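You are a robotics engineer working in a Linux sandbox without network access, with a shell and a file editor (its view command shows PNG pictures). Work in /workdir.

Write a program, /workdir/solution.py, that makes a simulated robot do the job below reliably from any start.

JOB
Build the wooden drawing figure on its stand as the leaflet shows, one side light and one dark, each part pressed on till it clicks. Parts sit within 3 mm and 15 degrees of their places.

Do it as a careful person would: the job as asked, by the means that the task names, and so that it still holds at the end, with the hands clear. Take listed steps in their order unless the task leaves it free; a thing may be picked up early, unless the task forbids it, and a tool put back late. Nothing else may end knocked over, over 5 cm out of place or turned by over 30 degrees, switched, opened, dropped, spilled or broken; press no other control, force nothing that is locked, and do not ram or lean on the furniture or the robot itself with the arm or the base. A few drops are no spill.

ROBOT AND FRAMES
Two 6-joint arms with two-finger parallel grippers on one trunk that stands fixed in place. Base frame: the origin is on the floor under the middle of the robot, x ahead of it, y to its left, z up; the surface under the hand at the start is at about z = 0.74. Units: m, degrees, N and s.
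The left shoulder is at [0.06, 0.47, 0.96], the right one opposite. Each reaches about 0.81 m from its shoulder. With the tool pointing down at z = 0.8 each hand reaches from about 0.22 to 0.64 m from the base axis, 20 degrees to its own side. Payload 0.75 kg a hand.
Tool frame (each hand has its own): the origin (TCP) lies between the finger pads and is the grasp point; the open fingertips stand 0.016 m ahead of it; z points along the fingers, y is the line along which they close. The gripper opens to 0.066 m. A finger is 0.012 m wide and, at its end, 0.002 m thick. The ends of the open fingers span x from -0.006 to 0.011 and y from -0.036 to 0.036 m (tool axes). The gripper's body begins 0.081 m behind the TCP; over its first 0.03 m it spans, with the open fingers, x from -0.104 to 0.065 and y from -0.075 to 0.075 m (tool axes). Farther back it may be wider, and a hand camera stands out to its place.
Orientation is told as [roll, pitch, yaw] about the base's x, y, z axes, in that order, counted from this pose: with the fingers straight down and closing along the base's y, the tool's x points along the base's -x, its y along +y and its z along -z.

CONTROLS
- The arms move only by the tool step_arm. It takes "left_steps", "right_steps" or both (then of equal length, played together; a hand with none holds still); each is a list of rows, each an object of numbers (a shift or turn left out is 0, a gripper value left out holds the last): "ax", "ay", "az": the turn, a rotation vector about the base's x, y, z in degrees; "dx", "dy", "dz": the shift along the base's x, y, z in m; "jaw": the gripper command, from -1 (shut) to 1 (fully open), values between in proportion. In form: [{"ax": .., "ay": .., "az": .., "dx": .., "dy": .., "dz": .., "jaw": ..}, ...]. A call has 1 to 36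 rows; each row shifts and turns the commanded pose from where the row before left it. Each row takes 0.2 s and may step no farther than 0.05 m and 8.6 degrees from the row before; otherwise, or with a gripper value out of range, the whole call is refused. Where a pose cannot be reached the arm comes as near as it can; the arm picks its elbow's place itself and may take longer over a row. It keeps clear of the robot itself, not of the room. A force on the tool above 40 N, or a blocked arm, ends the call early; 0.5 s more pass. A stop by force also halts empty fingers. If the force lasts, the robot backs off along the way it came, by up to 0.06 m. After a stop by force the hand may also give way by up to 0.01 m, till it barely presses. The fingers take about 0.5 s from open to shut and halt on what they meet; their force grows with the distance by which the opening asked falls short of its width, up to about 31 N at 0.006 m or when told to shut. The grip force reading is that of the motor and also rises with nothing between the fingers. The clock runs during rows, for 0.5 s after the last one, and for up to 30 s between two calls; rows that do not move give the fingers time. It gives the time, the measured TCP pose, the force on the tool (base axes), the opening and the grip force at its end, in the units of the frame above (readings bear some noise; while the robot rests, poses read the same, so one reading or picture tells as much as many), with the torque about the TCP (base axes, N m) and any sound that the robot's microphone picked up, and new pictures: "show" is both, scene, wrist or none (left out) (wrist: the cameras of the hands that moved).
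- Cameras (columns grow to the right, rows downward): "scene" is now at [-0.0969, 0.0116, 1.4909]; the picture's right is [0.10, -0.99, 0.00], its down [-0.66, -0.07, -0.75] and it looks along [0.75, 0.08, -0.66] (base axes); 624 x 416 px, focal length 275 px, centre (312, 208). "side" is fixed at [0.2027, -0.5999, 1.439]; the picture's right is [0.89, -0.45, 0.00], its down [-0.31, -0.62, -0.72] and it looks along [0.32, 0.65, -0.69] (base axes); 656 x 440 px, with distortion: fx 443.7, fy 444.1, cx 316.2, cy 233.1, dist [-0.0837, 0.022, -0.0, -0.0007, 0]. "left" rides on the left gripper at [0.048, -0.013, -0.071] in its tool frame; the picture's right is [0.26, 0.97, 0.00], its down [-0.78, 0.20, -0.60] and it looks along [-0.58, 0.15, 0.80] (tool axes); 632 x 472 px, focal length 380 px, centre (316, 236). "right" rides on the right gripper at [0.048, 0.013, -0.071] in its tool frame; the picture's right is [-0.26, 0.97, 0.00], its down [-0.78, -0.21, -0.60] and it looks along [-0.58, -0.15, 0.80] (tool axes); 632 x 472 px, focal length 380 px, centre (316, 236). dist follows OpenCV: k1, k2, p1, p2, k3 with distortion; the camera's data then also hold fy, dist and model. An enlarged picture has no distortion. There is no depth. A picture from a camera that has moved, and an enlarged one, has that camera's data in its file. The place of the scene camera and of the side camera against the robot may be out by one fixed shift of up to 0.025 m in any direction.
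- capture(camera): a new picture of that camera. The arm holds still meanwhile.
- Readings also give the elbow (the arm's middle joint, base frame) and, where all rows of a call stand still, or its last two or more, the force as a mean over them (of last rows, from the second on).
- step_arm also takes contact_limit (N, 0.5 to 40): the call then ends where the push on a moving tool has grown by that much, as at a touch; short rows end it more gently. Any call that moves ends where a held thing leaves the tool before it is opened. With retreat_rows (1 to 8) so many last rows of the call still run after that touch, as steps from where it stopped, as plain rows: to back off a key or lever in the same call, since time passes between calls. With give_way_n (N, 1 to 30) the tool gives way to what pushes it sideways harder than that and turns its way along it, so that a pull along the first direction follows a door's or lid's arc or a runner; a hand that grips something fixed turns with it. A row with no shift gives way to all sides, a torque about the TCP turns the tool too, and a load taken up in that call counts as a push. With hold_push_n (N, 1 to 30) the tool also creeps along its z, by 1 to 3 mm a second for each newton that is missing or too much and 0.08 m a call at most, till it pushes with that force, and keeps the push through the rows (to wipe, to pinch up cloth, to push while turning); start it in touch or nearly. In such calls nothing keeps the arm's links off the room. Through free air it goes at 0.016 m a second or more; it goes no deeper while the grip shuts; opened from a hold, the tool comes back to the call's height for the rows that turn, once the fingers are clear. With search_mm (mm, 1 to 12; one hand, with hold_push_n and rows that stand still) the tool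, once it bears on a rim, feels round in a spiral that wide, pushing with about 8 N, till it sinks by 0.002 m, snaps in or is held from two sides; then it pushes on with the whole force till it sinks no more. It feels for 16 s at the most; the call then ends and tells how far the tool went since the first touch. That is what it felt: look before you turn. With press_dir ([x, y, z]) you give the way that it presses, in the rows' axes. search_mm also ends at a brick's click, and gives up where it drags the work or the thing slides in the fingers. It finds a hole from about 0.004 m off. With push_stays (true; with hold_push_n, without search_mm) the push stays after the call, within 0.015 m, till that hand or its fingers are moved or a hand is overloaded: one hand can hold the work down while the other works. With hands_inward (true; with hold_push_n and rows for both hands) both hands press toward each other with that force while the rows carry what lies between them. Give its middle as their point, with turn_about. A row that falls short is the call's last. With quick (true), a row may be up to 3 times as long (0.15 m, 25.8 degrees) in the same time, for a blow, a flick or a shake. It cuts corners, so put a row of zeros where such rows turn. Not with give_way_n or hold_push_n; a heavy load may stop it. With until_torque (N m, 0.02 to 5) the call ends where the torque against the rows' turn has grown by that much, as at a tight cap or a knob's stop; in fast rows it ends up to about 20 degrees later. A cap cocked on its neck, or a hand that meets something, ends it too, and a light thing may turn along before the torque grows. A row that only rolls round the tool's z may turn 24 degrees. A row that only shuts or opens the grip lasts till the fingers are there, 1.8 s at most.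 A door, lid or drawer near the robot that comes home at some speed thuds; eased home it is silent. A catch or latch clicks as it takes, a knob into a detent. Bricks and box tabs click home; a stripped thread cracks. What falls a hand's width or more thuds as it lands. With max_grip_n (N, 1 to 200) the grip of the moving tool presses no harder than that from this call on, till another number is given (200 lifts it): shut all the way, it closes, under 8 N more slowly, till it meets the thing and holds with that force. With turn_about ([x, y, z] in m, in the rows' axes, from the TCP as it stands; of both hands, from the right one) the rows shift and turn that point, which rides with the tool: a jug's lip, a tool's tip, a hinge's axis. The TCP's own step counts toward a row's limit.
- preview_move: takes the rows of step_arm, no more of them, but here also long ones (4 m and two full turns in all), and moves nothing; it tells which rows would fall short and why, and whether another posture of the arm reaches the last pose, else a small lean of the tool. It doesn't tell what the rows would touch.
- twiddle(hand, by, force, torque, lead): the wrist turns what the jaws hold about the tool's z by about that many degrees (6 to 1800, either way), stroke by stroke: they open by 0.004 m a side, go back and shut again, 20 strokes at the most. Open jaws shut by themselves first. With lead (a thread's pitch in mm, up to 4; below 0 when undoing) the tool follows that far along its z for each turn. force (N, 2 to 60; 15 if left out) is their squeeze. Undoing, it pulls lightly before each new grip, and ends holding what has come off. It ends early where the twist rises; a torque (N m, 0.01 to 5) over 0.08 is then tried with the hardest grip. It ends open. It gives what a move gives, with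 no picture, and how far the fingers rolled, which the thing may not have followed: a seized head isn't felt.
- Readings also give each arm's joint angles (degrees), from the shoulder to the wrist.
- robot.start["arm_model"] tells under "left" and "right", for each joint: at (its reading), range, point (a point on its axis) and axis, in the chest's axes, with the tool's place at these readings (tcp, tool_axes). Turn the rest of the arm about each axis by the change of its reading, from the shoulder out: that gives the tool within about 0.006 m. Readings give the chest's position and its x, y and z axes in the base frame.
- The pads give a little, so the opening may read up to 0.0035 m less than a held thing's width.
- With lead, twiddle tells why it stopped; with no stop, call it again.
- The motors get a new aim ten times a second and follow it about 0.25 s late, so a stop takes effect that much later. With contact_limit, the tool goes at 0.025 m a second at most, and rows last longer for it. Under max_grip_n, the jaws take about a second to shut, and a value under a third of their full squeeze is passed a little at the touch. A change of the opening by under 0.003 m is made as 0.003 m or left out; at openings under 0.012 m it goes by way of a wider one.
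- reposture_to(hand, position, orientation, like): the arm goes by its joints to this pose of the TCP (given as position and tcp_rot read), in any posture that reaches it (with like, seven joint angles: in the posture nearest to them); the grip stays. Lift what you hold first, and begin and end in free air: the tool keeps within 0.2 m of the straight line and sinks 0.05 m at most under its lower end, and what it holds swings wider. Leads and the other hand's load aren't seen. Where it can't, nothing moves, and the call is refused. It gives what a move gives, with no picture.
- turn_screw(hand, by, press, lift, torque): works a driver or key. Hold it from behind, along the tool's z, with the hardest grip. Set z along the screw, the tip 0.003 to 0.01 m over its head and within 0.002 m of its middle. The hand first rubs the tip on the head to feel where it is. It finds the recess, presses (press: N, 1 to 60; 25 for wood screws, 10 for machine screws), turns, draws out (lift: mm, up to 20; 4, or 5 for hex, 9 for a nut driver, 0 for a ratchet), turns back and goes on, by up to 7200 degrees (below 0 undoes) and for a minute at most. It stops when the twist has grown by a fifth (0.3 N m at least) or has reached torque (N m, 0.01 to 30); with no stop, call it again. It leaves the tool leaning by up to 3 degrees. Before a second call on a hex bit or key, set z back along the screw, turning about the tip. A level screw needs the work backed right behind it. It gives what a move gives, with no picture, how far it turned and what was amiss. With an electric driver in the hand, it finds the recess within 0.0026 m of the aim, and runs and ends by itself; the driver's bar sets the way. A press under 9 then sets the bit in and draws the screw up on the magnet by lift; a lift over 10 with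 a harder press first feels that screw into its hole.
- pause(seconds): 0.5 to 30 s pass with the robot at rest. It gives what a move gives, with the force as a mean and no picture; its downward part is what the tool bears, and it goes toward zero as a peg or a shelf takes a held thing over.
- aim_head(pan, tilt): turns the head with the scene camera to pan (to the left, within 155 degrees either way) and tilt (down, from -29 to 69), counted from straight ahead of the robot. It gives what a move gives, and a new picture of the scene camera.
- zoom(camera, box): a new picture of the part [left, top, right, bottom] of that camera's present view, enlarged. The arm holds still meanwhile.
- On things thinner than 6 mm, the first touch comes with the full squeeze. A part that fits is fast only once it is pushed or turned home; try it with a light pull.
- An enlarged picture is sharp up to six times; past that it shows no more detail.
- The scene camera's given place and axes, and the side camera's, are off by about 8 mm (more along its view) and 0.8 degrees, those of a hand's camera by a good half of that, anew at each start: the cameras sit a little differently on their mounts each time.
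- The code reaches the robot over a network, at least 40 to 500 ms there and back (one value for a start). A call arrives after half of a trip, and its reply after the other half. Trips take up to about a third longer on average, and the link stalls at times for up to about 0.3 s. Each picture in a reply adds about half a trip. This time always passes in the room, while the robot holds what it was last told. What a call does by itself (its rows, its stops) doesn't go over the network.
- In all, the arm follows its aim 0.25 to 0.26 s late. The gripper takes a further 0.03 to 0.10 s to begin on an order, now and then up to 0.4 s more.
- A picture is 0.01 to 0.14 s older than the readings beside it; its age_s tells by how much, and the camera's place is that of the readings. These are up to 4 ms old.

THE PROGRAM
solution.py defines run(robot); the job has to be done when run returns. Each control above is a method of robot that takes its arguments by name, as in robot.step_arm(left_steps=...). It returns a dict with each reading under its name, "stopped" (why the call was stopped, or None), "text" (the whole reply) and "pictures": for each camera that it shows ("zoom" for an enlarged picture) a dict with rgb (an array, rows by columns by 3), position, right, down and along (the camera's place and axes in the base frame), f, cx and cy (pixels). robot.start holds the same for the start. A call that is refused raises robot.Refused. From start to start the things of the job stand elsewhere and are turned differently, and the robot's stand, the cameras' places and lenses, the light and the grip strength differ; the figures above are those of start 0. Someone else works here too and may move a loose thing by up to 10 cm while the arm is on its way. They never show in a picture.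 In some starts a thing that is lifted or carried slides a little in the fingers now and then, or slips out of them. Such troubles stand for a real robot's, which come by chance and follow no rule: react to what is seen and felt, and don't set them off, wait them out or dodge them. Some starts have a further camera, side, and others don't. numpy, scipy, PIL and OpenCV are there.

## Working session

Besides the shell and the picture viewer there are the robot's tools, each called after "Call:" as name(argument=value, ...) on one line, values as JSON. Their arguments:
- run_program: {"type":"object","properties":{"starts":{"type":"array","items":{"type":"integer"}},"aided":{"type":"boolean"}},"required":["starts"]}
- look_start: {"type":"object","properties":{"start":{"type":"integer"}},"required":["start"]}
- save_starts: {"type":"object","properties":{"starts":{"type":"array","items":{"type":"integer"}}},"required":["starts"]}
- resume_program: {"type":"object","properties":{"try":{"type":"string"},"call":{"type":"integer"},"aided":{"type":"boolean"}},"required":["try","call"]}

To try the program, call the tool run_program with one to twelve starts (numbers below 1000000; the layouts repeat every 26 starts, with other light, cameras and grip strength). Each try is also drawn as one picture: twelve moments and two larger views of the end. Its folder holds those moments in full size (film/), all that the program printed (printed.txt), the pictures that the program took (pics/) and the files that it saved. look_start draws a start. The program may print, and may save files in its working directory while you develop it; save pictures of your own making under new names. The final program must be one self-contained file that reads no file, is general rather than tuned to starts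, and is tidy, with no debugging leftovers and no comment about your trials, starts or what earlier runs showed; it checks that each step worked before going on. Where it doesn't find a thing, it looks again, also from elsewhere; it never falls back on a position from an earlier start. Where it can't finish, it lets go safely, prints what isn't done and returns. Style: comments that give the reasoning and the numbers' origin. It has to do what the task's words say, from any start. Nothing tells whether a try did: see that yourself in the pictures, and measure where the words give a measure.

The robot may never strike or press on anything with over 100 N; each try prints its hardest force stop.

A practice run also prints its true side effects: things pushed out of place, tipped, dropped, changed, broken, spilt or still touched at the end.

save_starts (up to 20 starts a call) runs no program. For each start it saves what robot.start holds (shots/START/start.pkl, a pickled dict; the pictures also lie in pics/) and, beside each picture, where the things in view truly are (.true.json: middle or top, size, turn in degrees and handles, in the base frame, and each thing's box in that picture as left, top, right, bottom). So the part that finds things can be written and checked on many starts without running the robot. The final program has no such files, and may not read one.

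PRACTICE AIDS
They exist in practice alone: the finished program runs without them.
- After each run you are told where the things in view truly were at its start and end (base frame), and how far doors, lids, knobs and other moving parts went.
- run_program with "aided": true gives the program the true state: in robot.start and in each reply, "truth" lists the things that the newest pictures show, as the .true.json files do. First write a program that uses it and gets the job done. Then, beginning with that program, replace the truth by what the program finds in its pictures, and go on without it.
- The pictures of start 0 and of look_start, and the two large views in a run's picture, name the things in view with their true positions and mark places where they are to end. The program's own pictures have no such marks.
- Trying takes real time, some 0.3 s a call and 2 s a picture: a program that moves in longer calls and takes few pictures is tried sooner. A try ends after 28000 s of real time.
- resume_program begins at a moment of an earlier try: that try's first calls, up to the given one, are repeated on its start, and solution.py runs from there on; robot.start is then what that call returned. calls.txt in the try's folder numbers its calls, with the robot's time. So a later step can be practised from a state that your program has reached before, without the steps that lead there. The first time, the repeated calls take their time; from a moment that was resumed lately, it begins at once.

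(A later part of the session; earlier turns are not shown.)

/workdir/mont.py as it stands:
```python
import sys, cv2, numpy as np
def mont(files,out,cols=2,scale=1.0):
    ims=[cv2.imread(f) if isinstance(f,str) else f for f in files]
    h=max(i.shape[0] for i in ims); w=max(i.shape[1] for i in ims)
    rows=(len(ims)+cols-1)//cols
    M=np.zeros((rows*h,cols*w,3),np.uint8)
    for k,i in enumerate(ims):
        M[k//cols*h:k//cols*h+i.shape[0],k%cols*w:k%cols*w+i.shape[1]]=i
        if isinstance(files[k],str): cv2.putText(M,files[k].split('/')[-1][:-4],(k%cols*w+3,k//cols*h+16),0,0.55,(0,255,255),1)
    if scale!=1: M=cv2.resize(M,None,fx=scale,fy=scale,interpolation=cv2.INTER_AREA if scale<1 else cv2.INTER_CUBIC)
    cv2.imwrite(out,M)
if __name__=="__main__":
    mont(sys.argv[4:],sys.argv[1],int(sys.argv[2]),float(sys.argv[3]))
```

```bash
cd /workdir; cat src/f_plan.py
```

```text
# ---------------------------------------------------------------------------
# Choosing grips and ways
# ---------------------------------------------------------------------------

# Where each kind can be held: a point between the pads (mm), the bearings about its axis from which the
# hand may come (0: closing across its x), and how poor a hold that is for pressing it on.
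SKEWED = (-20, -10, 10, 20, 160, 170, 190, 200)
HOLDS = {
    "foot": [((0, -10, 7), (90, 270), 0), ((0, -6, 8), (0, 180), 0), ((0, -10, 7), (75, 105, 255, 285), np.inf)],
    "shin": [((0, 0, 32), (0,), 0), ((0, 0, 42), (0,), 0.5), ((0, 0, 22), (0,), 1)],
    "thigh": [((0, 0, 34), (0,), 0), ((0, 0, 46), (0,), 0.5), ((0, 0, 22), (0,), 1)],
    "upper arm": [((0, 0, 26), (0,), 0), ((0, 0, 36), (0,), 0.7), ((0, 0, 18), (0,), 0.7)],
    "forearm": [((0, 0, 22), (0,), 0), ((0, 0, 28), (0,), 0.7), ((0, 0, 16), (0,), 0.7)],
    "hand": [((0, 0, 21), (0, 90), 0), ((0, 0, 21), SKEWED[:4], np.inf)],
    "head": [((0, 0, 30), (0,), 0)],
    "hips": [((0, 0, 13), (0, 90), 0), ((0, 0, 21), (0,), 1.5), ((0, 0, 16), SKEWED[:4], np.inf)],
    "chest": [((0, 0, 28), (0, 180), 0), ((0, 0, 50), (90, 270), 2), ((0, 0, 28), SKEWED, np.inf)],
    "stand": [((0, 0, 140), range(0, 360, 15), 0)],
}
# How far the hand may lean from square to the part's axis, over its pin.
LEANS = (-45, -30, -15, 0, 10, 20, 28, 35, 45, 60, 75, 90)
# The fingertips reach this far past the point held, unless the table is in the way.
OVERLAP = 9 * MM
# The fingers come down this much wider than the part.
CLEARANCE = 13 * MM

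Grips = collections.namedtuple("Grips", "poses widths costs")
Step = collections.namedtuple("Step", "cost arm index take put")


@functools.cache
def skin(name, spacing):
    """Points all over a thing's surface."""
    out = []
    for piece in SHAPES[name]:
        axes = [np.linspace(low, high, int((high - low) / spacing) + 2) for low, high in zip(piece.points.min(0), piece.points.max(0))]
        grid = np.stack(np.meshgrid(*axes), -1).reshape(-1, 3)
        heights = grid @ piece.planes[:, :3].T + piece.planes[:, 3]
        shell = np.abs(heights.max(1)) < 0.6 * spacing
        out.append((grid - piece.planes[heights.argmax(1), :3] * heights.max(1, keepdims=True))[shell])
    return np.vstack(out)


def symmetries(name):
    """The turns that leave a part looking the same."""
    kind = kind_of(name)
    step = 10 if kind in ROUND else 180 if kind in ("hips", "hand") else 360
    return np.array([rz(a * DEG) for a in range(0, 360, step)])


@functools.cache
def grips(name):
    """All grips on a part: the tool's poses in its frame, the openings, and the costs for pressing it on."""
    z, half, inner = np.array(FINGER)[[4, 2, 0]].T * MM
    out = []
    for point, bearings, cost in HOLDS[kind_of(name)]:
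        for bearing, lean, low in itertools.product(bearings, LEANS, (1, -1)):
            along = -np.array([0, np.cos(lean * DEG), np.sin(lean * DEG)])
            T = shift(*np.multiply(point, MM)) @ rz(bearing * DEG) @ frame(along, low * np.cross((1, 0, 0), along))
            T = T @ shift(-PADS * MM, 0, OVERLAP - z[-1])
            local = apply(inv(T), skin(name, 2 * MM))
            between = local[(local[:, 2] < z[-1]) & (np.abs(local[:, 0] - PADS * MM) < np.interp(local[:, 2], z, half))]
            left, right = ((side * between[:, 1] - np.interp(between[:, 2], z, inner)).max() for side in (1, -1))
            if left + right > STROKE - 3 * MM or min(piece.outside(local).min() for piece in HAND_BODY) < 10 * MM:
                continue
            # With the camera on the hole's side it sees the joint from the side, best at a lean of about 20 degrees.
            pressing = cost + ((lean - 20) / 25) ** 2 if low > 0 and lean >= 0 else np.inf
            if name == "stand":
                pressing = ((lean - 70) / 30) ** 2 if lean > 20 else np.inf
            out.append((T @ shift(0, (left - right) / 2, 0), left + right, pressing))
    return Grips(*map(np.array, zip(*out)))


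def strain(arm, T):
    """The cost of postures: none in the middle of the joints' ranges, endless beyond them."""
    q = arm.joints(T)
    spare = np.minimum(q - RANGES[:, 0], RANGES[:, 1] - q) / (np.array([10, 10, 30, 20, 20, 20]) * DEG)
    cost = 3 * (np.clip(1 - spare, 0, 1) ** 2).sum(-1)
    # The wrist also keeps away from the trunk and from its own shoulder's column.
    wrist = T[..., :3, 3] - HAND * T[..., :3, 2]
    near = (wrist[..., 0] < 0.1) | (np.linalg.norm((wrist - arm.shoulder)[..., :2], axis=-1) < 0.17)
    return np.where(np.isnan(cost) | near, np.inf, cost)


def lowest(T, points):
    return (T[..., 2, :3] @ points.T).min(-1) + T[..., 2, 3]


BODY_POINTS = np.vstack([piece.points for piece in HAND_BODY])


class Obstacles:
    """What an arm has to keep clear of, as clouds of points, and the table."""

    def __init__(self, board, things, clutter):
        self.board, self.things = board, list(things)
        pins = apply(board.T, [(u * MM, v * MM, z * MM) for u, v in BOARD_PINS for z in (2, 5, 8)])
        self.fine = np.vstack([pins] + [apply(thing.T, skin(thing.name, 3 * MM)) for thing in self.things])
        self.coarse = np.vstack([pins, clutter] + [apply(thing.T, skin(thing.name, 8 * MM)) for thing in self.things])

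    def floor(self, points):
        """The height of table or board, whose edge is counted 3 mm wide."""
        local = np.abs(apply(inv(self.board.T), points)[..., :2])
        return np.where((local < np.multiply(BOARD[:2], MM / 2) + 3 * MM).all(-1), FLOOR, TABLE)

    def tips(self, T, opening):
        """How far the fingertips are above the floor."""
        corners = np.zeros(np.shape(opening) + (4, 3)) + [((PADS + x) * MM, 0, FINGER[0][0] * MM) for x in (-5.5, 5.5) * 2]
        corners[..., 1] = np.multiply.outer(np.add(opening, 2 * MM) / 2, (1, 1, -1, -1))
        corners = corners @ np.swapaxes(T[..., :3, :3], -1, -2) + T[..., None, :3, 3]
        return (corners[..., 2] - self.floor(corners)).min(-1)

    def finger_room(self, T, opening):
        near = self.fine[np.abs(self.fine - T[:3, 3]).max(1) < 0.1]
        local = apply(inv(T), np.vstack([near, T[:3, 3] + 1]))
        return min(piece.outside(local).min() for piece in fingers(round(opening, 3)))

    def body_room(self, arm, T, more=()):
        """The least room around hand and forearm (and more pieces in the tool's frame) at one pose."""
        local = apply(inv(T), self.coarse)
        local = np.vstack([local[np.abs(local + (0.02, 0, 0.09)).max(1) < 0.2], np.ones(3)])
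        pieces = [*HAND_BODY, *more]
        room = min(piece.outside(local).min() for piece in pieces)
        room = min(room, min(lowest(T, piece.points) for piece in pieces) - FLOOR)
        elbow, wrist, _ = arm.links(arm.joints(T, anyhow=True))
        high = self.coarse[self.coarse[:, 2] > min(wrist[2], elbow[2]) - 0.08] - wrist
        share = np.clip(high @ (elbow - wrist) / FORE ** 2, 0, 1)
        return min(room, np.linalg.norm(high - share[:, None] * (elbow - wrist), axis=1).min(initial=1) - 0.04)

    def crowding(self, arm, poses, opening):
        """The cost of how near the hand comes to things along these poses.

        Fingertips are placed to a millimetre or two and may brush a loose part. The hand's body may be
        6 mm from where it is thought to be.
        """
        body = min(self.body_room(arm, T) for T in poses)
        if body < 6 * MM:
            return np.inf
        finger = min(self.finger_room(T, opening) for T in poses)
        if finger < -2 * MM:
            return np.inf
        return (max(0, 4 * MM - finger) / (2 * MM)) ** 2 + (max(0, 20 * MM - body) / (10 * MM)) ** 2

    def route(self, arm, goal):
        """Joint angles that lead from the arm's posture to the goal's, clear of everything; None if none do."""
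        more = list(fingers(round(arm.opening, 3)))
        if arm.load:
            held = apply(arm.grip, arm.load.points) / MM
            more.append(Piece(held[ConvexHull(held).vertices], ""))
        ends = [arm.q, goal]
        rooms = [self.body_room(arm, arm.tool(q), more) for q in ends]
        spots = [arm.tool(q)[:3, 3] for q in ends]

        def clear(a, b):
            count = int(np.abs(b - a) @ (0.5, 0.5, 0.4, 0.2, 0.25, 0.12) / 0.02) + 2
            for T in arm.tool(np.linspace(a, b, count))[np.argsort(np.abs(np.arange(count) % 4 - 2), kind="stable")]:
                # 25 mm of room are wanted on the way; near its ends only what these have.
                need = min([0.025] + [room - MM + 0.15 * np.linalg.norm(T[:3, 3] - at) for room, at in zip(rooms, spots)])
                if self.body_room(arm, T, more) < need or np.isinf(strain(arm, T)) and T[0, 3] - HAND * T[0, 2] < 0.08:
                    return False
            return True

        stops = [shift(0, 0, up) @ arm.tool(q) @ shift(0, 0, -back) for q in ends for up, back in ((0.06, 0), (0.04, 0.07), (0.14, 0.04))]
        random = np.random.default_rng(0)
        stops += [shift(x, y * arm.side, z) @ rz(-arm.side * a) @ ry(b)
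                  for x, y, z, a, b in random.uniform((0.22, 0.1, 0.9, -0.3, 2.0), (0.5, 0.45, 1.2, 1.5, 3.1), (14, 5))]
        nodes = np.array(ends + [q for q in arm.joints(np.array(stops)) if not np.isnan(q).any()])
        lengths = np.linalg.norm((nodes[:, None] - nodes) * (0.5, 0.5, 0.4, 0.15, 0.2, 0.08), axis=2) + 0.03
        checked = set()
        while True:
            before = dijkstra(lengths, indices=0, return_predecessors=True)[1]
            if before[1] < 0:
                return None
            chain = [1]
            while chain[0]:
                chain.insert(0, before[chain[0]])
            for a, b in zip(chain, chain[1:]):
                if (a, b) not in checked and not clear(nodes[a], nodes[b]):
                    lengths[a, b] = lengths[b, a] = 0
                    break
                checked.add((a, b))
            else:
                return list(nodes[chain[1:]])


def lookout(T, back=0.075):
    """A pose short of T from which the camera has T's spot in view and the fingers don't hide it."""
    return T @ shift(0.15 * back, 0, -back)


def hover(T, up=0.03, back=0.0):
    return shift(0, 0, up) @ T @ shift(0, 0, -back)


def table_poses(arm, name, places, obstacles, turns):
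    """The tool's poses for each place, turn and grip, backed off till the tips clear the floor, and their costs."""
    grip = grips(name)
    T = (places[:, None] @ turns)[:, :, None] @ grip.poses
    opening = np.minimum(grip.widths + CLEARANCE, STROKE) + np.zeros(T.shape[:3])
    down = -T[..., 2, 2]
    back = np.clip((0.5 * MM - obstacles.tips(T, opening)) / np.maximum(down, 0.05), 0, None)
    T[..., :3, 3] -= T[..., :3, 2] * back[..., None]
    cost = np.full(back.shape, np.inf)
    fair = (back < OVERLAP - 1.5 * MM) & (down > 0.05) & (lowest(T, BODY_POINTS) > FLOOR + 6 * MM)
    skew = np.arcsin(np.clip(T[fair][:, 2, 1], -1, 1))
    cost[fair] = (strain(arm, T[fair]) + np.minimum(strain(arm, lookout(T[fair])), 20) + (skew / (12 * DEG)) ** 2
                  + (np.clip(back[fair] - OVERLAP + 5 * MM, 0, None) / (2 * MM)) ** 2)
    return T, cost, opening


def cheapest(guesses, extra, limit=60):
    """Goes through options by their first costs, adding the extra cost of each, till none can be cheaper.

    Gives the best total and its index.
    """
    best = np.inf, None
    for flat in np.argsort(guesses, axis=None)[:limit]:
        index = np.unravel_index(flat, guesses.shape)
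        if guesses[index] >= best[0] - 0.2:
            break
        total = guesses[index] + extra(index)
        if total < best[0]:
            best = total, index
    return best


class Planner:
    """Plans how one part gets to its goal: at once, or by way of a spot where it is taken anew."""

    def __init__(self, arms, thing, goals, obstacles, spent, at_goal=None):
        self.arms, self.thing, self.goals, self.obstacles = arms, thing, goals, obstacles
        self.at_goal = at_goal or obstacles
        self.name, self.grips, self.turns = thing.name, grips(thing.name), symmetries(thing.name)
        self.takes, self.seats = {}, {}
        for arm in arms:
            T, cost, opening = (part[0] for part in table_poses(arm, self.name, thing.T[None], obstacles, self.turns))
            # Grips that have failed before cost more.
            self.takes[arm] = T, cost + [3 * spent[self.name, arm.name, k] for k in range(T.shape[1])], opening
            T = (goals[:, None] @ self.turns).reshape(-1, 1, 4, 4) @ self.grips.poses
            cost = strain(arm, T) + strain(arm, hover(T, 0.04, 0.04)) + self.grips.costs
            cost[lowest(T, BODY_POINTS) < FLOOR + 6 * MM] = np.inf
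            self.seats[arm] = T, cost + self.bearing_cost(arm, T)
        self.seat = functools.cache(self.seat)
        self.take = functools.cache(self.take)

    def bearing_cost(self, arm, T):
        """From the side, the hand leaves the joint in the scene camera's view, and its own side of the figure is nearer."""
        if self.name == "stand":
            return 0
        side = np.sign(self.goals[0, 1, 3] - self.at_goal.things[0].T[1, 3] + arm.side * 5 * MM)
        return 1.5 * (1 + side * unit(T[..., :2, 2])[..., 1])

    def seat(self, arm, k):
        """The cost of pressing the part on with this grip, and the tool's pose for it."""
        T, cost = self.seats[arm]
        opening = min(self.grips.widths[k] + 5 * MM, STROKE)
        total, index = cheapest(cost[:, k], lambda i: self.at_goal.crowding(arm, [T[i[0], k], hover(T[i[0], k])], opening), 12)
        return total, T[index[0], k] if index else None

    def reach_in(self, arm, T, opening):
        return self.obstacles.crowding(arm, [T, T @ shift(0, 0, -0.02), hover(T, 0.04), lookout(T)], opening)

    def take(self, arm, j, k):
        T, _, opening = self.takes[arm]
        return self.reach_in(arm, T[j, k], opening[j, k])

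    def direct(self):
        """The best step that takes the part straight to its goal, or None."""
        steps = []
        for arm in self.arms:
            T, cost, _ = self.takes[arm]
            least = self.seats[arm][1].min(0)

            def extra(index):
                seat = self.seat(arm, index[1])[0] - least[index[1]]
                return seat if np.isinf(seat) else seat + self.take(arm, *index)
            total, index = cheapest(cost + least, extra, 150)
            if index:
                steps.append(Step(total, arm, index[1], T[index], None))
        return min(steps, key=lambda step: step.cost, default=None)

    def by_way_of(self, places, costs, onward=True):
        """The best step that puts the part down at one of these places; if onward, where it can go on from."""
        turns = self.turns[:1] if kind_of(self.name) in ROUND else self.turns
        there = {arm: table_poses(arm, self.name, places, self.obstacles, turns) for arm in self.arms}
        seats = {arm: np.array([self.seat(arm, k)[0] if np.isfinite(there[arm][1][..., k]).any() else np.inf
                                for k in range(len(self.grips.costs))]) for arm in self.arms}
        ahead = np.stack([there[arm][1] + seats[arm] for arm in self.arms], 1)
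        least = ahead.min((1, 2, 3))

        @functools.cache
        def go_on(p):
            def extra(index):
                T, _, opening = there[self.arms[index[0]]]
                return self.reach_in(self.arms[index[0]], T[p][index[1:]], opening[p][index[1:]])
            return cheapest(ahead[p], extra, 8)[0] - least[p] if onward else 0

        steps = []
        for arm in self.arms:
            T, cost, _ = self.takes[arm]
            options = np.column_stack(np.unravel_index(np.argsort(cost, axis=None)[:150], cost.shape))
            best = {}
            for j, k in options:
                if np.isfinite(cost[j, k]) and k not in best and len(best) < 40 and np.isfinite(self.take(arm, j, k)):
                    best[k] = j, cost[j, k] + self.take(arm, j, k)
            first = np.array([best[k][1] if k in best else np.inf for k in range(cost.shape[1])])
            put, put_cost, opening = there[arm]
            guesses = first + put_cost + (costs + (least if onward else np.minimum(least, 15)))[:, None, None]

            def extra(index):
                rest = go_on(index[0])
                return rest if np.isinf(rest) else rest + self.reach_in(arm, put[index], opening[index])
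            total, index = cheapest(guesses, extra, 200)
            if index:
                k = index[2]
                steps.append(Step(total, arm, k, T[best[k][0], k], places[index[0]] @ turns[index[1]]))
        return min(steps, key=lambda step: step.cost, default=None)
```

```bash
cd /workdir; cat src/g_cell.py src/z_debug.py e6.py dev.py build.sh
```

```text
# ---------------------------------------------------------------------------
# Seeing and moving among the things
# ---------------------------------------------------------------------------

class Setback(Exception):
    """A step didn't work; the message says what was seen or felt."""


def log(*words):
    pass


class Cell:
    """The robot and what it knows of the table.

    Things are kept in one frame, that of the scene camera's survey. Each hand picture tells anew where
    that hand is in it, so that the arms' own errors drop out.
    """

    def __init__(self, robot):
        self.robot = robot
        self.arms = [Arm(robot, "left"), Arm(robot, "right")]
        self.things, self.built, self.strays = {}, [], []
        self.board, self.clutter = None, np.zeros((0, 3))
        self.scene, self.scene_fix = None, np.eye(4)
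        self.spent = collections.Counter()

    @property
    def figure(self):
        return [self.things[name] for name in ["stand"] + self.built if name in self.things]

    @property
    def loose(self):
        return [thing for thing in self.things.values() if thing not in self.figure]

    def obstacles(self, *but):
        return Obstacles(self.board, [thing for thing in self.figure + self.loose + self.strays if thing not in but], self.clutter)

    def home(self, arm):
        """A pose that leaves the whole table in the scene camera's view and the other arm free."""
        return shift(*arm.shoulder + (0.17, 0.04 * arm.side, 0.1)) @ ry(np.pi)

    def travel(self, arm, T, pace=1.0):
        """Takes a hand to T through free air, after the other one has gone home."""
        for other in self.arms:
            if other is not arm:
                self.park(other)
        self.go(arm, T, pace)

    def park(self, arm):
        if gap(arm.where(), self.home(arm))[0] > 0.05:
            self.go(arm, self.home(arm))

    def go(self, arm, T, pace=1.0):
        route = self.obstacles().route(arm, arm.joints(T, anyhow=True))
        if route is None:
            raise Setback(f"the {arm.name} arm has no clear way")
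        path, before = [], arm.q
        for q in route:
            q = arm.joints(arm.reading(arm.tool(q)), anyhow=True)
            # A row at rest keeps the trailing arm from cutting the corner.
            path += [q + arm.lag(q, np.sign(q - before))] * 2
            before = q
        self.checked(arm.drive(path, pace))

    def checked(self, reply):
        if reply["stopped"]:
            raise Setback(f"a move was stopped: {reply['stopped']}")

    def calibrate(self, arm, picture):
        """Finds where a hand's camera sits from the fingertips in its picture. Tells whether these showed."""
        view = View(picture)
        view.T = arm.mount.copy()
        tips = Thing("fingertips", np.eye(4), fingers(round(arm.opening, 4), 4))
        fit([view], [tips], [Slack([view], view.T, (3, 3, 5), 0.3)], (9, 7, 5, 4, 3, 2, 1, 0.7))
        log("calibrated", arm.name, tips.score, (view.T[:3, 3] - arm.mount[:3, 3]) / MM)
        if tips.score > 0.35:
            arm.camera = view.T
        return tips.score > 0.35

    def scene_view(self, box):
        view = View(self.robot.zoom(camera="scene", box=[float(edge) for edge in box])["pictures"]["zoom"])
        view.T = self.scene_fix @ view.T
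        return view

    def scene_zoom(self, point, times=6):
        """An enlarged scene picture around a point."""
        size = self.scene.size / times
        corner = np.clip(self.scene.project(apply(inv(self.scene_fix), point))[0] - size / 2, 0, self.scene.size - size)
        return self.scene_view([*corner, *corner + size])

    def scene_tiles(self):
        """Enlarged scene pictures that cover the table, at about 1.5 pixels a millimetre."""
        size, views = self.scene.size / 5.2, []
        x, y = np.meshgrid(*(np.linspace(low, high, 30) for low, high in AREA + [[0.02, -0.02], [0.04, -0.04]]))
        pixels = self.scene.project(np.column_stack([x.ravel(), y.ravel(), np.full(x.size, FLOOR)]))[0]

        def corners(values, span, limit):
            low, high = max(values.min(), 0), min(values.max(), limit)
            return np.clip(np.linspace(low, high - span, int(np.ceil((high - low) / span / 0.97))), 0, limit - span)

        for top in corners(pixels[:, 1], size[1], self.scene.size[1]):
            band = pixels[(pixels[:, 1] >= top) & (pixels[:, 1] <= top + size[1])]
            views += [self.scene_view([left, top, left + size[0], top + size[1]])
                      for left in corners(band[:, 0], size[0], self.scene.size[0])]
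        return views

    def begin(self):
        """Measures the cameras, finds board and parts, and brings the survey's frame onto the arms'."""
        firsts = [(arm, arm.T, self.robot.start["pictures"][arm.name]) for arm in self.arms]
        for arm, T, picture in firsts:
            self.calibrate(arm, picture)
            arm.anchor(arm.joints(self.home(arm)))
        self.scene = View(self.robot.aim_head(pan=0, tilt=50)["pictures"]["scene"])
        views = self.scene_tiles()
        self.board = TopView(views).find_board()
        if self.board is None:
            raise Setback("the kit's board is not in sight")
        before = views[0].T
        level(views, self.board)
        self.scene_fix = views[0].T @ inv(before)
        self.take_stock(TopView(views))
        offsets = []
        for arm, T, picture in firsts:
            if len(self.look(arm, 0.06, picture, 20)[1]) > 2:
                offsets.append(arm.off * (1, 1, 0))
            log("registered", arm.name, arm.off / MM, rotvec(arm.askew) / DEG)
            arm.note_pose(arm.tool(arm.aim))
        if offsets:
            back = shift(*-np.mean(offsets, axis=0))
            for thing in [self.board, *self.things.values(), *self.strays]:
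                thing.T = back @ thing.T
            self.clutter, self.scene_fix = apply(back, self.clutter), back @ self.scene_fix
            for arm in self.arms:
                arm.off = apply(back, arm.off)

    def take_stock(self, top):
        """Keeps the loose things that are still where they were, and seeks the others."""
        known = self.figure if self.built else []
        found = top.find([name for name in SHAPES if name not in [thing.name for thing in known]], self.board, known)
        self.things = {**{thing.name: thing for thing in known}, **found}
        self.clutter = top.clutter(self.board, self.things.values())
        log("stock", {n: round(t.merit, 2) for n, t in found.items()})

    def survey(self):
        for arm in self.arms:
            self.park(arm)
        self.take_stock(TopView(self.scene_tiles()))

    def hand_view(self, arm, picture=None):
        """A picture from a hand, and that hand as a thing, both where the hand is believed to be."""
        view = View(picture or self.robot.capture(camera=arm.name)["pictures"][arm.name])
        arm.note_pose(view.T @ inv(arm.mount))
        hand = Thing("hand", arm.where(), fingers(round(arm.opening, 3)))
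        view.T = hand.T @ arm.camera
        return view, hand

    def look(self, arm, reach, picture=None, slack=5.0):
        """Finds a hand's place, and that of the things near it, from its picture.

        Gives the top view's makings (view and hand) and the things that showed where they were expected.
        """
        view, hand = self.hand_view(arm, picture)
        screens = [hand] + ([Thing(arm.load.name, hand.T @ arm.grip)] if arm.load else [])
        things = [thing for thing in self.things.values() if view.holds(view.project(thing.centre)[0], -20)
                  and 0.03 < view.project(thing.centre)[1] < view.T[2, 3] - TABLE + 0.25]
        before = [thing.T for thing in things]
        if reach:
            change = shift(*-search(view, things, [], reach))
            for member in [view, *screens]:
                member.T = change @ member.T
        figure = [thing for thing in things if thing in self.figure]
        slacks = [Slack([view, *screens], hand.T, slack, 2.0)] + [lying_slack(t, 2.5, 5) for t in things if t not in figure]
        if figure:
            slacks.append(Slack(self.figure, self.figure[0].T, (2, 2, 1), (1, 1, 2)))
        fit([view], things + [self.board], slacks, (6, 4, 3, 2, 1.5, 1) if reach else (3, 2, 1.5, 1), screens)
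        shown = [thing for thing in things if thing.score > 0.45]
        for thing, T in zip(things, before):
            if thing not in shown and thing not in figure:
                thing.T = T
        if shown:
            arm.seen_at(hand.T)
        log("look", arm.name, view, things + [self.board], screens, arm.off / MM, rotvec(arm.askew) / DEG)
        return (view, hand), shown


import pickle, time, sys
np.set_printoptions(precision=2, suppress=True, linewidth=200)
_N = [0]; _T0 = time.time(); _CALLS = [0]; _TRUTH = {}
def _draw(v, things, screens=()):
    im = np.clip(v.rgb[:, :, ::-1], 0, 255).astype(np.uint8).copy()
    o = Outline(v, things, screens)
    if len(o.places):
        d, s = o.find(.0008)
        for p, a, b, sc in zip(o.pixels, d, s, o.scale):
            cv2.circle(im, tuple(np.round(p * 8).astype(int)), 7, (255, 255, 0) if b > .3 and abs(a) < max(.0005, 1 / sc) else (255, 0, 255), -1, cv2.LINE_AA, 3)
    return im
def _short(n): return ''.join(w[:2] for w in n.split()) if 'fore' not in n else n[:2] + 'fa'
def log(*words):
    out = []; words = list(words)
    while words:
        w = words.pop(0)
        if isinstance(w, View):
            things, screens = words.pop(0), words.pop(0); _N[0] += 1
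            im = _draw(w, things, screens); cv2.putText(im, '%d' % _N[0], (5, 30), 0, 1, (0, 255, 255), 2)
            cv2.imwrite('d%03d.jpg' % _N[0], im)
            pickle.dump((_CALLS[0], w.T, [(t.name, t.T) for t in things], [(t.name, t.T) for t in screens]), open('d%03d.pkl' % _N[0], 'wb'))
            out.append('d%03d' % _N[0] + ' ' + ' '.join('%s:%.2f' % (_short(t.name), t.score) for t in things if t.seen > 10))
        elif isinstance(w, (float, np.floating)): out.append('%.2f' % w)
        elif isinstance(w, np.ndarray): out.append('[' + ' '.join('%.1f' % x for x in w.ravel()) + ']')
        else: out.append(str(w))
    print('c%d %ds' % (_CALLS[0], time.time() - _T0), *out, flush=True)
class Spy:
    def __init__(s, robot): s._r = robot; s.start = robot.start; s.Refused = robot.Refused
    def __getattr__(s, n):
        def f(**k):
            r = getattr(s._r, n)(**k); _CALLS[0] += 1
            for t in r.get('truth', []): _TRUTH[t['name']] = t
            extra = [l for l in r['text'].split('\n') if not l.startswith(('time_s', 'left', 'right', 'chest', 'head pan', 'picture'))]
            if n in ('step_arm', 'reposture_to') and (r['stopped'] or extra): log('reply', n, r['stopped'], extra)
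            return r
        return f
def pick(c, step, thing):
    arm, name = step.arm, thing.name
    rel = inv(thing.T) @ step.take
    width = grips(name).widths[step.index]
    c.travel(arm, lookout(step.take))
    c.look(arm, 0.025)
    arm.jaws(min(width + CLEARANCE, STROKE))
    for back in (0.025, 0):
        p = Planner([arm], thing, c.things['stand'].T[None] @ seat_of(name), c.obstacles(thing), c.spent)
        T, cost, _ = p.takes[arm]
        j = np.argmin([gap(X, thing.T @ rel)[1] for X in T[:, step.index]]); goal = T[j, step.index]
        ok = arm.settle(arm.reading(goal @ shift(0, 0, -back)))
        c.look(arm, 0)
        log('settled', ok, 'miss', (inv(goal) @ arm.where())[:3, 3] / MM, rotvec(inv(goal) @ arm.where()) / DEG, 'tips', c.obstacles().tips(arm.where(), arm.opening) / MM, 'cost', cost[j, step.index])
    r = arm.jaws(0); arm.step([{}] * 2)
    log('closed', arm.opening / MM, width / MM, r[arm.name + '_grasp_force'])
    arm.grip = inv(arm.where()) @ thing.T; arm.load = c.things.pop(name)
    arm.glide([hover(arm.T, 0.06)])
    view, hand = c.hand_view(arm)
    part = Thing(name, hand.T @ arm.grip)
    sl = Slack([part], hand.T @ shift(0, 0, 0.008), (3, 3, 3), (5, 10, 5))
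    fit([view], [part], [sl], (5, 4, 3, 2, 1, 1), [hand])
    arm.grip = inv(hand.T) @ part.T
    log('held', view, [part], [hand], sl.used[:3] / MM, sl.used[3:] / DEG, arm.opening / MM)

def joint(c, arm, name, reach=0):
    view, hand = c.hand_view(arm)
    part = Thing(name, hand.T @ arm.grip); fig = c.figure
    if reach:
        ch = shift(*-search(view, fig, [], reach))
        for m in (view, hand, part): m.T = ch @ m.T
    sl = [Slack([view, hand, part], hand.T, 6, 2.5), Slack([part], hand.T @ shift(0, 0, 0.008), (1.5, .7, 1.5), (2, 4, 2))]
    fit([view], fig + [part], sl, (5, 3, 2, 1.5, 1, .7), [hand])
    arm.seen_at(hand.T); arm.grip = inv(hand.T) @ part.T
    rel = inv(c.things['stand'].T @ seat_of(name)) @ part.T
    log('joint', view, fig + [part], [hand], 'rel', rel[:3, 3] / MM, rotvec(rel) / DEG, 'inhand', sl[1].used[:3] / MM, sl[1].used[3:] / DEG, 'off', arm.off / MM, rotvec(arm.askew) / DEG)
    return rel

def tr(c, name):
    t, s = _TRUTH.get(name), _TRUTH.get('weighted figure stand')
    if t: log('truth', (np.array(t['centre']) - s['centre'] + [0, 0, .081]) / MM, t['yaw'], t['tilt'], 'stand', np.array(s['centre']) / MM, s['yaw'], s['tilt'])

def run(robot):
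    c = Cell(Spy(robot)); c.begin()
    for name in ORDER:
        thing = c.things[name]; goal = c.things['stand'].T @ seat_of(name)
        p = Planner(c.arms, thing, goal[None], c.obstacles(thing), c.spent, Obstacles(c.board, c.figure, c.clutter)); step = p.direct()
        log(name, step and (step.cost, step.arm.name, step.index))
        if step is None: continue
        arm = step.arm; seat = p.seat(arm, step.index)[1]
        pick(c, step, thing)
        turns = symmetries(name); goal = min(goal @ turns, key=lambda G: gap(G @ inv(arm.grip), seat)[1])
        c.travel(arm, hover(goal @ inv(arm.grip), 0.04))
        joint(c, arm, name, 0.015)
        for up in (0.02, 0.012, 0.012):
            ok = arm.settle(arm.reading(hover(goal @ inv(arm.grip), up)), 0.7 * MM); joint(c, arm, name); tr(c, name)
        T0 = arm.T
        for d in (0.006, 0.012):
            arm.glide([hover(T0, -d)], 0.2); log('down', (arm.T[:3, 3] - T0[:3, 3]) / MM, arm.force); joint(c, arm, name)
        way = arm.last[0]; q = arm.last[1]
        for f in (4, 8, 12, 16, 20, 25):
            arm.drive([q + arm.lag(q, way, f)], 0.2); log('push', f, (arm.T[:3, 3] - T0[:3, 3]) / MM, rotvec(arm.T @ inv(T0)) / DEG, arm.force, arm.opening / MM)
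        joint(c, arm, name); tr(c, name)
        arm.drive([q + arm.lag(q, 0)], 0.3)
        arm.jaws(arm.opening + 0.008); arm.glide([arm.T @ shift(0, 0, -0.04)]); c.hand_view(arm); tr(c, name)
        break
import glob,json,pickle,os,sys,time
for _f in sorted(glob.glob('/workdir/src/[a-y]_*.py')): exec(compile(open(_f).read(),_f,'exec'))
from mont import mont
np.set_printoptions(precision=2,suppress=True,linewidth=200)
def load(f):
    p=json.load(open(f[:-4]+'.json')); p['rgb']=cv2.imread(f)[:,:,::-1].copy(); return p
def draw(v,things,screens=(),gain=1,k=1):
    im=cv2.resize(np.clip(v.rgb[:,:,::-1]*gain,0,255).astype(np.uint8),None,fx=k,fy=k)
    o=Outline(v,things,screens)
    if len(o.places):
        d,s=o.find(.0008)
        for p,a,b,sc in zip(o.pixels,d,s,o.scale): cv2.circle(im,tuple(np.round(((p+.5)*k-.5)*8).astype(int)),8,(255,255,0) if b>.3 and abs(a)<max(.0005,1/sc) else (255,0,255),-1,cv2.LINE_AA,3)
    return im
#!/bin/sh
# build.sh [extra.py]: development build with the debug hooks
cd /workdir; cat src/[a-z]_*.py $1 > solution.py; python3 -c "import ast;ast.parse(open('solution.py').read())"
```

```bash
cd /workdir; cat runs/012_start1/printed.txt | cut -c1-260; ls runs/012_start1; cat runs/012_start1/calls.txt | cut -c1-200 | head -60
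```

```text
c0 0s calibrated left 0.66 [-0.2 -1.0 0.9]
c1 1s calibrated right 0.69 [-11.4 -1.2 11.4]
c9 31s stock {'head': np.float64(1.79), 'light hand': np.float64(1.78), 'dark hand': np.float64(1.77), 'hips': np.float64(1.76), 'dark thigh': np.float64(1.75), 'light foot': np.float64(1.74), 'stand': np.float64(1.71), 'light thigh': np.float64(1.69), 'light 
c9 32s look left d001 he:0.94 liha:0.83 hi:0.27 st:0.07 lith:0.91 lifa:0.90 bo:0.56 [20.1 18.1 19.3] [1.0 0.6 2.8]
c9 32s registered left [20.1 18.1 19.3] [1.0 0.6 2.8]
c9 32s look right d002 daha:0.18 dath:0.00 lifo:0.04 st:0.10 dash:0.37 dafo:0.88 dafa:0.56 daupar:0.82 bo:0.11 [-1.4 17.2 -3.4] [1.1 2.1 -2.4]
c9 32s registered right [-1.4 17.2 -3.4] [1.1 2.1 -2.4]
c9 33s light foot None
c9 33s dark foot None
c9 33s light shin (np.float64(0.7345033079671589), 'left', np.int64(32))
c11 48s look left d003 lish:0.15 bo:0.00 [10.8 0.4 19.3] [1.0 0.6 2.8]
c17 57s look left d004 lish:0.00 bo:0.00 [10.8 0.4 19.3] [1.0 0.6 2.8]
c17 57s settled False miss [9.0 3.5 -64.3] [-0.4 0.2 -0.7] tips 64.35 cost 0.05
c22 67s look left d005 lish:0.00 bo:0.00 [10.8 0.4 19.3] [1.0 0.6 2.8]
c22 67s settled False miss [17.4 8.1 -61.8] [-0.9 1.1 -0.9] tips 66.13 cost 0.05
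c24 68s closed 0.00 15.94 25.20
c26 72s held d006 lish:0.00 [0.0 0.0 0.0] [0.0 0.0 0.0] 0.00
c28 78s joint d007 st:0.09 lish:0.08 rel [9.0 -4.5 100.0] [2.2 2.3 90.0] inhand [0.3 -0.1 0.1] [0.7 1.5 -0.4] off [11.7 0.3 19.4] [0.7 0.6 2.9]
c33 87s joint d008 st:0.07 lish:0.04 rel [7.5 -8.8 80.1] [0.1 1.0 89.9] inhand [-0.1 -0.1 0.0] [1.0 -0.5 -0.5] off [11.5 0.4 19.3] [0.7 0.6 3.0]
c33 87s truth [-149.0 228.0 7.0] -180.00 114 stand [462.0 20.0 830.0] -90.00 0
c38 96s joint d009 lish:0.02 rel [3.2 -5.2 70.5] [2.6 2.6 91.7] inhand [0.3 0.0 0.0] [-0.4 2.1 0.1] off [12.6 0.6 19.4] [0.4 0.6 3.1]
c38 96s truth [-149.0 228.0 7.0] -180.00 114 stand [462.0 20.0 830.0] -90.00 0
c43 105s joint d010 st:0.06 lish:0.04 rel [5.9 -8.0 72.5] [0.9 0.9 91.0] inhand [-0.1 0.1 -0.0] [-0.5 -0.4 0.0] off [11.8 0.4 19.4] [0.6 0.6 3.3]
c43 105s truth [-149.0 228.0 7.0] -180.00 114 stand [462.0 20.0 830.0] -90.00 0
c44 107s down [-8.6 -8.4 49.7] [8.6 -3.8 -5.0]
c45 109s joint d011 st:0.32 lish:0.10 rel [13.8 -18.0 122.3] [1.3 3.5 90.4] inhand [-0.0 -0.1 0.0] [1.1 1.0 -0.9] off [11.2 0.2 20.8] [0.7 0.2 3.4]
c46 112s down [-7.3 -8.7 51.8] [-0.8 -0.2 3.6]
c47 113s joint d012 st:0.24 lish:0.11 rel [13.4 -16.7 122.9] [1.8 4.2 90.0] inhand [0.0 -0.1 0.0] [0.9 1.2 -0.9] off [11.4 0.2 20.3] [0.7 0.3 3.5]
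c48 114s push 4 [-9.0 -7.1 45.3] [1.8 0.2 0.9] [2.0 -0.9 1.8] 0.00
c49 115s push 8 [-11.0 -5.4 36.7] [2.9 0.9 1.0] [1.4 -0.9 3.2] 0.00
c50 116s push 12 [-13.8 -4.6 28.4] [4.0 1.4 0.4] [1.2 -0.7 2.9] 0.00
c51 117s push 16 [-16.3 -2.7 20.7] [4.9 2.3 0.4] [1.3 -0.1 3.3] 0.00
c52 117s push 20 [-18.7 -0.7 12.3] [5.9 3.0 0.6] [1.9 -0.6 4.1] 0.00
c53 118s push 25 [-22.5 1.5 2.5] [7.2 3.7 0.2] [0.5 -0.2 3.3] 0.00
c54 120s joint d013 st:0.15 lish:0.01 rel [-4.2 -40.5 67.8] [3.4 12.7 88.2] inhand [-0.0 -0.1 0.0] [0.5 -0.3 -0.1] off [10.4 1.6 20.3] [0.8 0.6 3.4]
c54 120s truth [-149.0 228.0 7.0] -180.00 114 stand [462.0 20.0 830.0] -90.00 0
c58 125s truth [-149.0 228.0 7.0] -180.00 114 stand [462.0 20.0 830.0] -90.00 0
calls.txt
d001.jpg
d001.pkl
d002.jpg
d002.pkl
d003.jpg
d003.pkl
d004.jpg
d004.pkl
d005.jpg
d005.pkl
d006.jpg
d006.pkl
d007.jpg
d007.pkl
d008.jpg
d008.pkl
d009.jpg
d009.pkl
d010.jpg
d010.pkl
d011.jpg
d011.pkl
d012.jpg
d012.pkl
d013.jpg
d013.pkl
film
film.png
pics
printed.txt
solution.py
1 2.0 s reposture_to
2 4.3 s reposture_to
3 5.7 s aim_head
4 6.0 s zoom
5 6.3 s zoom
6 6.6 s zoom
7 6.9 s zoom
8 7.2 s zoom
9 7.5 s zoom
10 36.5 s step_arm
11 36.7 s capture
12 38.0 s step_arm
13 39.3 s step_arm
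14 41.8 s step_arm
15 44.3 s step_arm
16 47.0 s step_arm
17 47.2 s capture
18 50.2 s step_arm
19 53.7 s step_arm
20 57.2 s step_arm
21 60.8 s step_arm
22 61.0 s capture
23 62.2 s step_arm
24 63.3 s step_arm
25 66.8 s step_arm
26 67.0 s capture
27 74.2 s step_arm
28 74.4 s capture
29 77.3 s step_arm
30 80.0 s step_arm
31 82.7 s step_arm
32 85.0 s step_arm
33 85.2 s capture
34 87.9 s step_arm
35 90.5 s step_arm
36 93.2 s step_arm
37 95.9 s step_arm
38 96.1 s capture
39 99.0 s step_arm
40 101.7 s step_arm
41 104.4 s step_arm
42 106.7 s step_arm
43 106.8 s capture
44 109.7 s step_arm
45 109.9 s capture
46 114.2 s step_arm
47 114.3 s capture
48 115.6 s step_arm
49 116.7 s step_arm
50 117.8 s step_arm
51 118.9 s step_arm
52 120.0 s step_arm
53 121.1 s step_arm
54 121.2 s capture
55 123.1 s step_arm
56 124.2 s step_arm
57 126.3 s step_arm
58 126.5 s capture
```

```bash
cd /workdir; cat runs/012_start4/printed.txt | cut -c1-260; ls runs/012_start4 runs/012_start4/film
```

```text
c0 0s calibrated left 0.66 [2.2 1.9 -1.6]
c1 1s calibrated right 0.67 [-5.0 -3.3 9.9]
c11 37s stock {'light hand': np.float64(1.79), 'head': np.float64(1.78), 'dark upper arm': np.float64(1.72), 'dark thigh': np.float64(1.72), 'light shin': np.float64(1.71), 'stand': np.float64(1.71), 'light thigh': np.float64(1.69), 'dark foot': np.float64(1.6
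c11 37s look left d001 he:0.91 lith:0.93 lifa:0.78 bo:0.91 [-7.3 17.2 7.5] [0.6 -1.5 -0.6]
c11 37s registered left [-7.3 17.2 7.5] [0.6 -1.5 -0.6]
c11 38s look right d002 daupar:0.88 dath:0.88 st:0.89 dafo:0.84 ch:0.70 liupar:0.87 dash:0.92 dafa:0.86 bo:0.95 [-8.4 12.5 1.4] [0.5 2.6 -0.2]
c11 38s registered right [-8.4 12.5 1.4] [0.5 2.6 -0.2]
c11 38s light foot None
c11 38s dark foot None
c11 39s light shin (np.float64(0.013209101871613905), 'left', np.int64(10))
c13 53s look left d003 liha:0.93 lish:0.91 lith:0.83 bo:0.65 [-3.2 -1.1 -0.4] [-1.8 -1.6 -0.6]
c16 57s look left d004 liha:0.90 lish:0.90 bo:0.57 [-2.8 -0.6 -0.9] [-2.1 -1.1 -0.5]
c16 57s settled True miss [0.6 0.1 -23.6] [-0.2 0.4 0.1] tips 23.45 cost 0.01
c19 60s look left d005 liha:0.83 lish:0.88 bo:0.76 [-1.7 -0.4 -0.6] [-1.5 -2.0 -1.1]
c19 60s settled True miss [1.4 0.9 -0.7] [0.4 -1.0 -0.6] tips 1.43 cost 0.03
c21 62s closed 15.10 15.21 33.00
c23 66s held d006 lish:0.83 [-0.3 1.5 -1.4] [0.1 -0.2 -1.0] 15.10
c25 73s joint d007 st:0.76 lish:0.71 rel [-3.4 0.8 35.9] [1.0 0.2 90.0] inhand [-0.1 -0.0 0.2] [0.1 0.1 -0.0] off [-1.9 4.0 -1.9] [-1.7 -1.8 -0.8]
c29 79s joint d008 st:0.79 lish:0.75 rel [-6.2 -0.6 18.3] [1.4 1.1 90.1] inhand [-0.1 0.0 0.1] [0.0 -0.4 0.0] off [-2.5 8.1 -3.0] [-1.7 0.2 -0.8]
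c29 79s truth [0.0 21.0 87.0] 100.00 3 stand [462.0 70.0 830.0] -90.00 0
c33 84s joint d009 st:0.78 lish:0.73 rel [-3.7 0.1 11.7] [0.1 -0.6 90.1] inhand [-0.0 -0.0 0.0] [-0.1 -0.0 0.1] off [-2.7 11.3 -3.3] [-1.7 -0.3 -0.7]
c33 84s truth [1.0 17.0 80.0] 100.00 2 stand [462.0 70.0 830.0] -90.00 0
c38 92s joint d010 st:0.77 lish:0.76 rel [-1.4 -0.9 12.8] [-0.3 -0.4 90.0] inhand [0.0 0.0 -0.1] [0.0 0.1 -0.0] off [-3.1 12.9 -3.4] [-2.0 -0.8 -0.7]
c38 92s truth [0.0 13.0 81.0] 100.00 2 stand [462.0 70.0 830.0] -90.00 0
c39 93s down [0.8 -0.5 -6.5] [-9.9 5.0 4.9]
c40 95s joint d011 st:0.71 lish:0.72 rel [0.5 0.7 6.0] [0.3 -0.2 89.3] inhand [0.1 -0.0 -0.0] [0.0 0.1 -0.0] off [-2.2 10.9 -3.6] [-1.2 -0.4 -0.5]
c41 96s down [0.7 -0.4 -13.0] [-8.1 3.7 5.2]
c42 98s joint d012 st:0.81 lish:0.73 rel [5.1 0.1 -0.1] [0.9 1.2 89.9] inhand [0.0 0.0 0.0] [-0.0 0.0 0.0] off [-2.5 5.3 -3.1] [-1.6 0.8 -1.0]
c43 99s push 4 [-0.2 0.2 -18.7] [0.5 0.1 -0.2] [-1.9 0.8 4.0] 15.10
c44 101s push 8 [-1.0 0.9 -21.1] [0.8 0.0 -0.3] [-0.9 0.5 7.3] 15.10
c45 103s push 12 [-1.3 0.6 -21.3] [0.8 0.2 -0.2] [-0.5 -0.7 12.3] 15.10
c46 105s push 16 [-1.6 0.3 -24.4] [1.2 0.3 -0.0] [2.8 -2.5 11.0] 15.10
c47 107s push 20 [-2.5 2.6 -33.3] [1.9 0.8 -0.0] [-1.1 -1.4 13.7] 13.30
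c48 109s push 25 [-2.4 2.6 -33.5] [2.0 0.7 0.1] [2.9 -2.6 18.1] 13.30
c49 111s joint d013 st:0.81 lish:0.22 rel [1.0 -1.9 -20.1] [3.3 2.1 89.0] inhand [-0.8 0.6 -0.6] [-0.5 0.2 1.4] off [-1.8 4.8 -3.3] [-1.0 1.0 -0.7]
c49 111s truth [-3.0 14.0 59.0] 103.00 5 stand [462.0 70.0 830.0] -90.00 0
c53 119s truth [-36.0 -2.0 28.0] 136.00 88 stand [462.0 70.0 830.0] -90.00 0
runs/012_start4:
calls.txt
d001.jpg
d001.pkl
d002.jpg
d002.pkl
d003.jpg
d003.pkl
d004.jpg
d004.pkl
d005.jpg
d005.pkl
d006.jpg
d006.pkl
d007.jpg
d007.pkl
d008.jpg
d008.pkl
d009.jpg
d009.pkl
d010.jpg
d010.pkl
d011.jpg
d011.pkl
d012.jpg
d012.pkl
d013.jpg
d013.pkl
film
film.png
pics
printed.txt
solution.py

runs/012_start4/film:
00_0s.png
01_5s.png
02_37s.png
03_42s.png
04_48s.png
05_54s.png
06_60s.png
07_66s.png
08_72s.png
09_77s.png
10_83s.png
11_85s.png
```

```bash
cd /workdir; python3 mont.py v/m.png 2 1 runs/012_start1/d001.jpg runs/012_start1/d002.jpg runs/012_start1/d003.jpg runs/012_start1/d004.jpg
```

```text
(no output)
```

View /workdir/v/m.png

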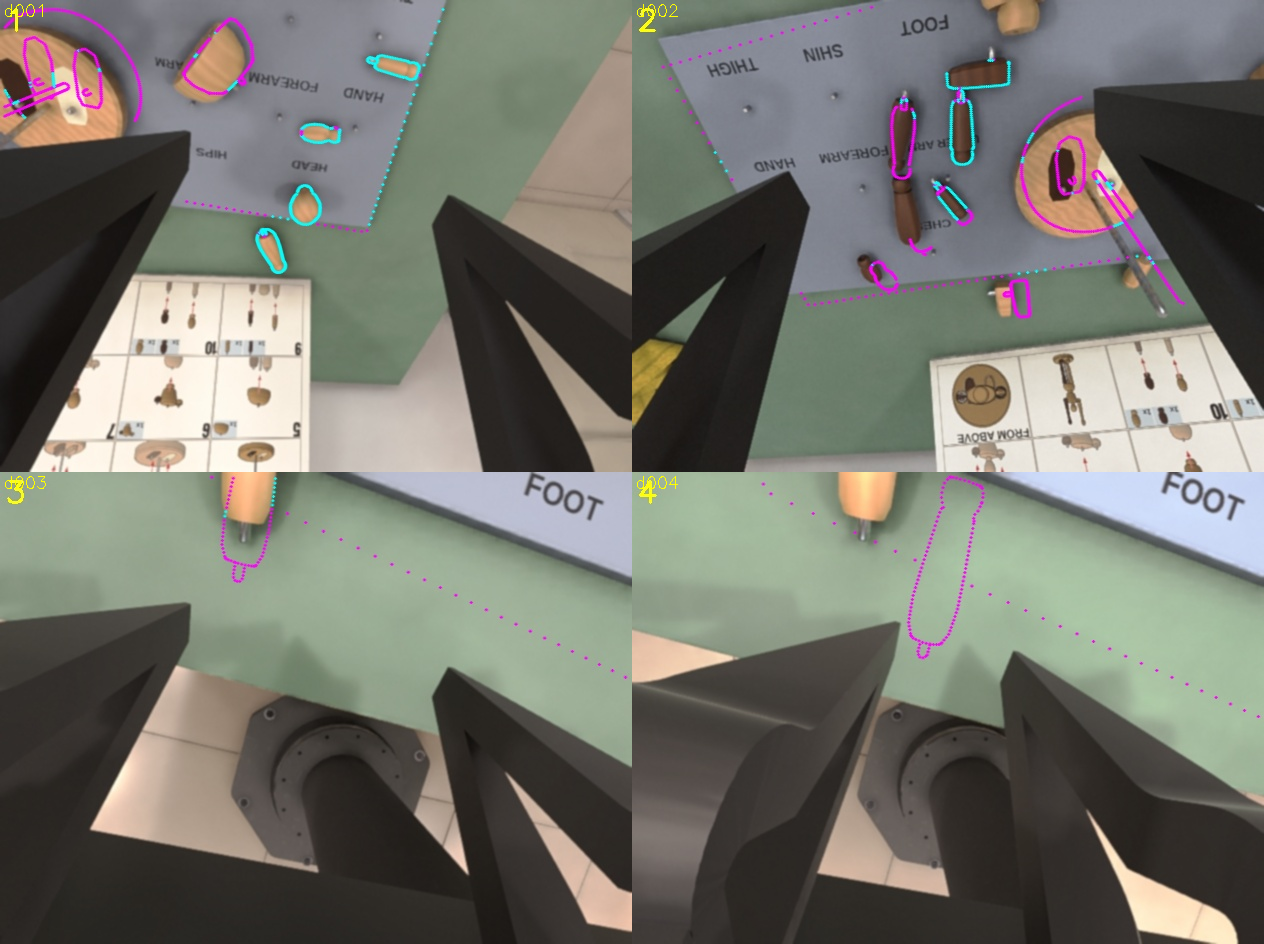

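View /workdir/runs/012_start1/film.png

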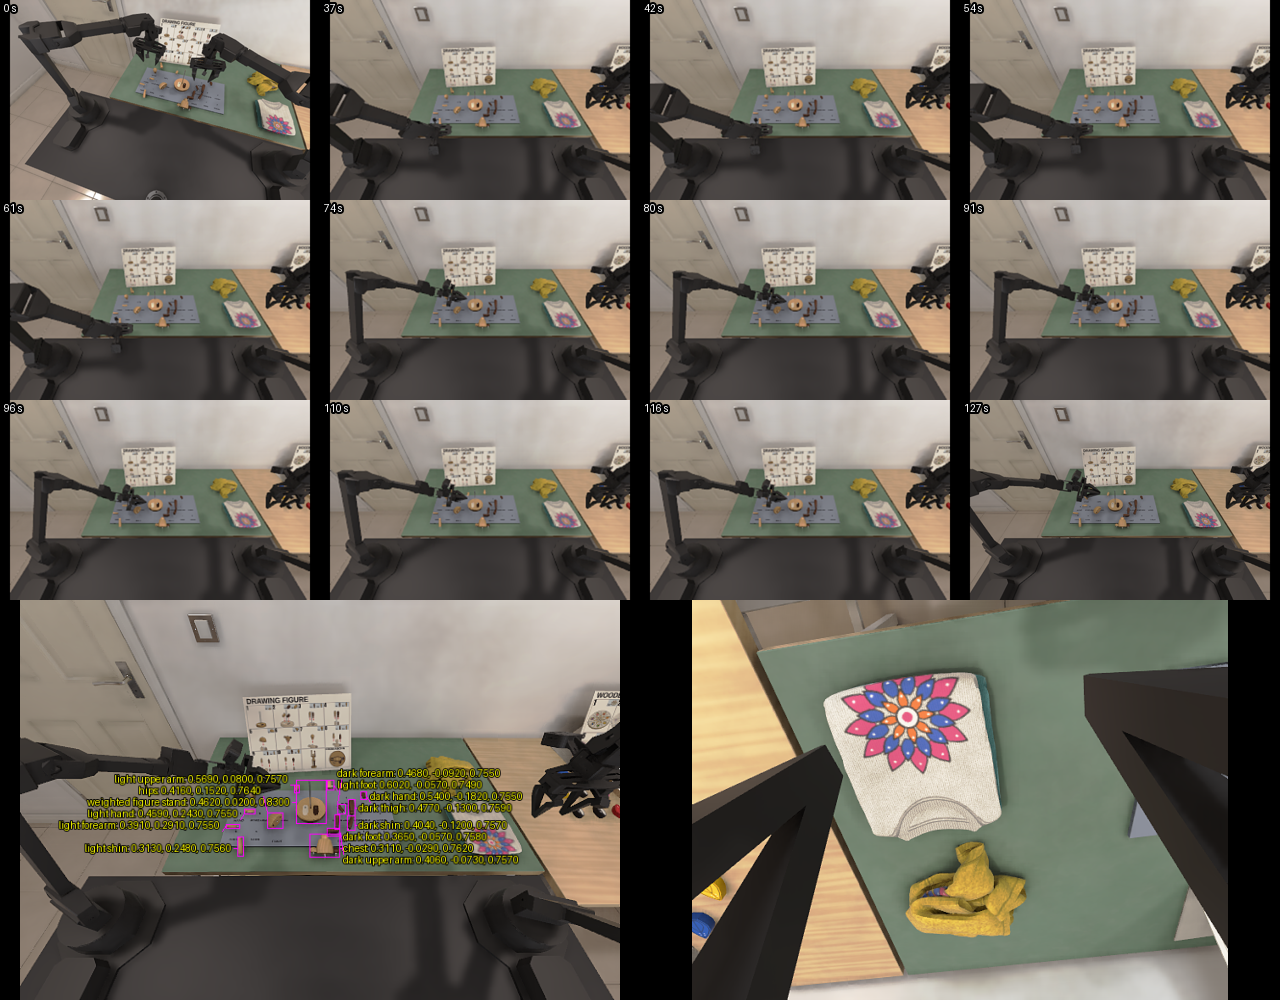

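```bash
cd /workdir; python3 mont.py v/m.png 2 1 runs/012_start4/d007.jpg runs/012_start4/d009.jpg runs/012_start4/d010.jpg runs/012_start4/d012.jpg
```

```text
(no output)
```

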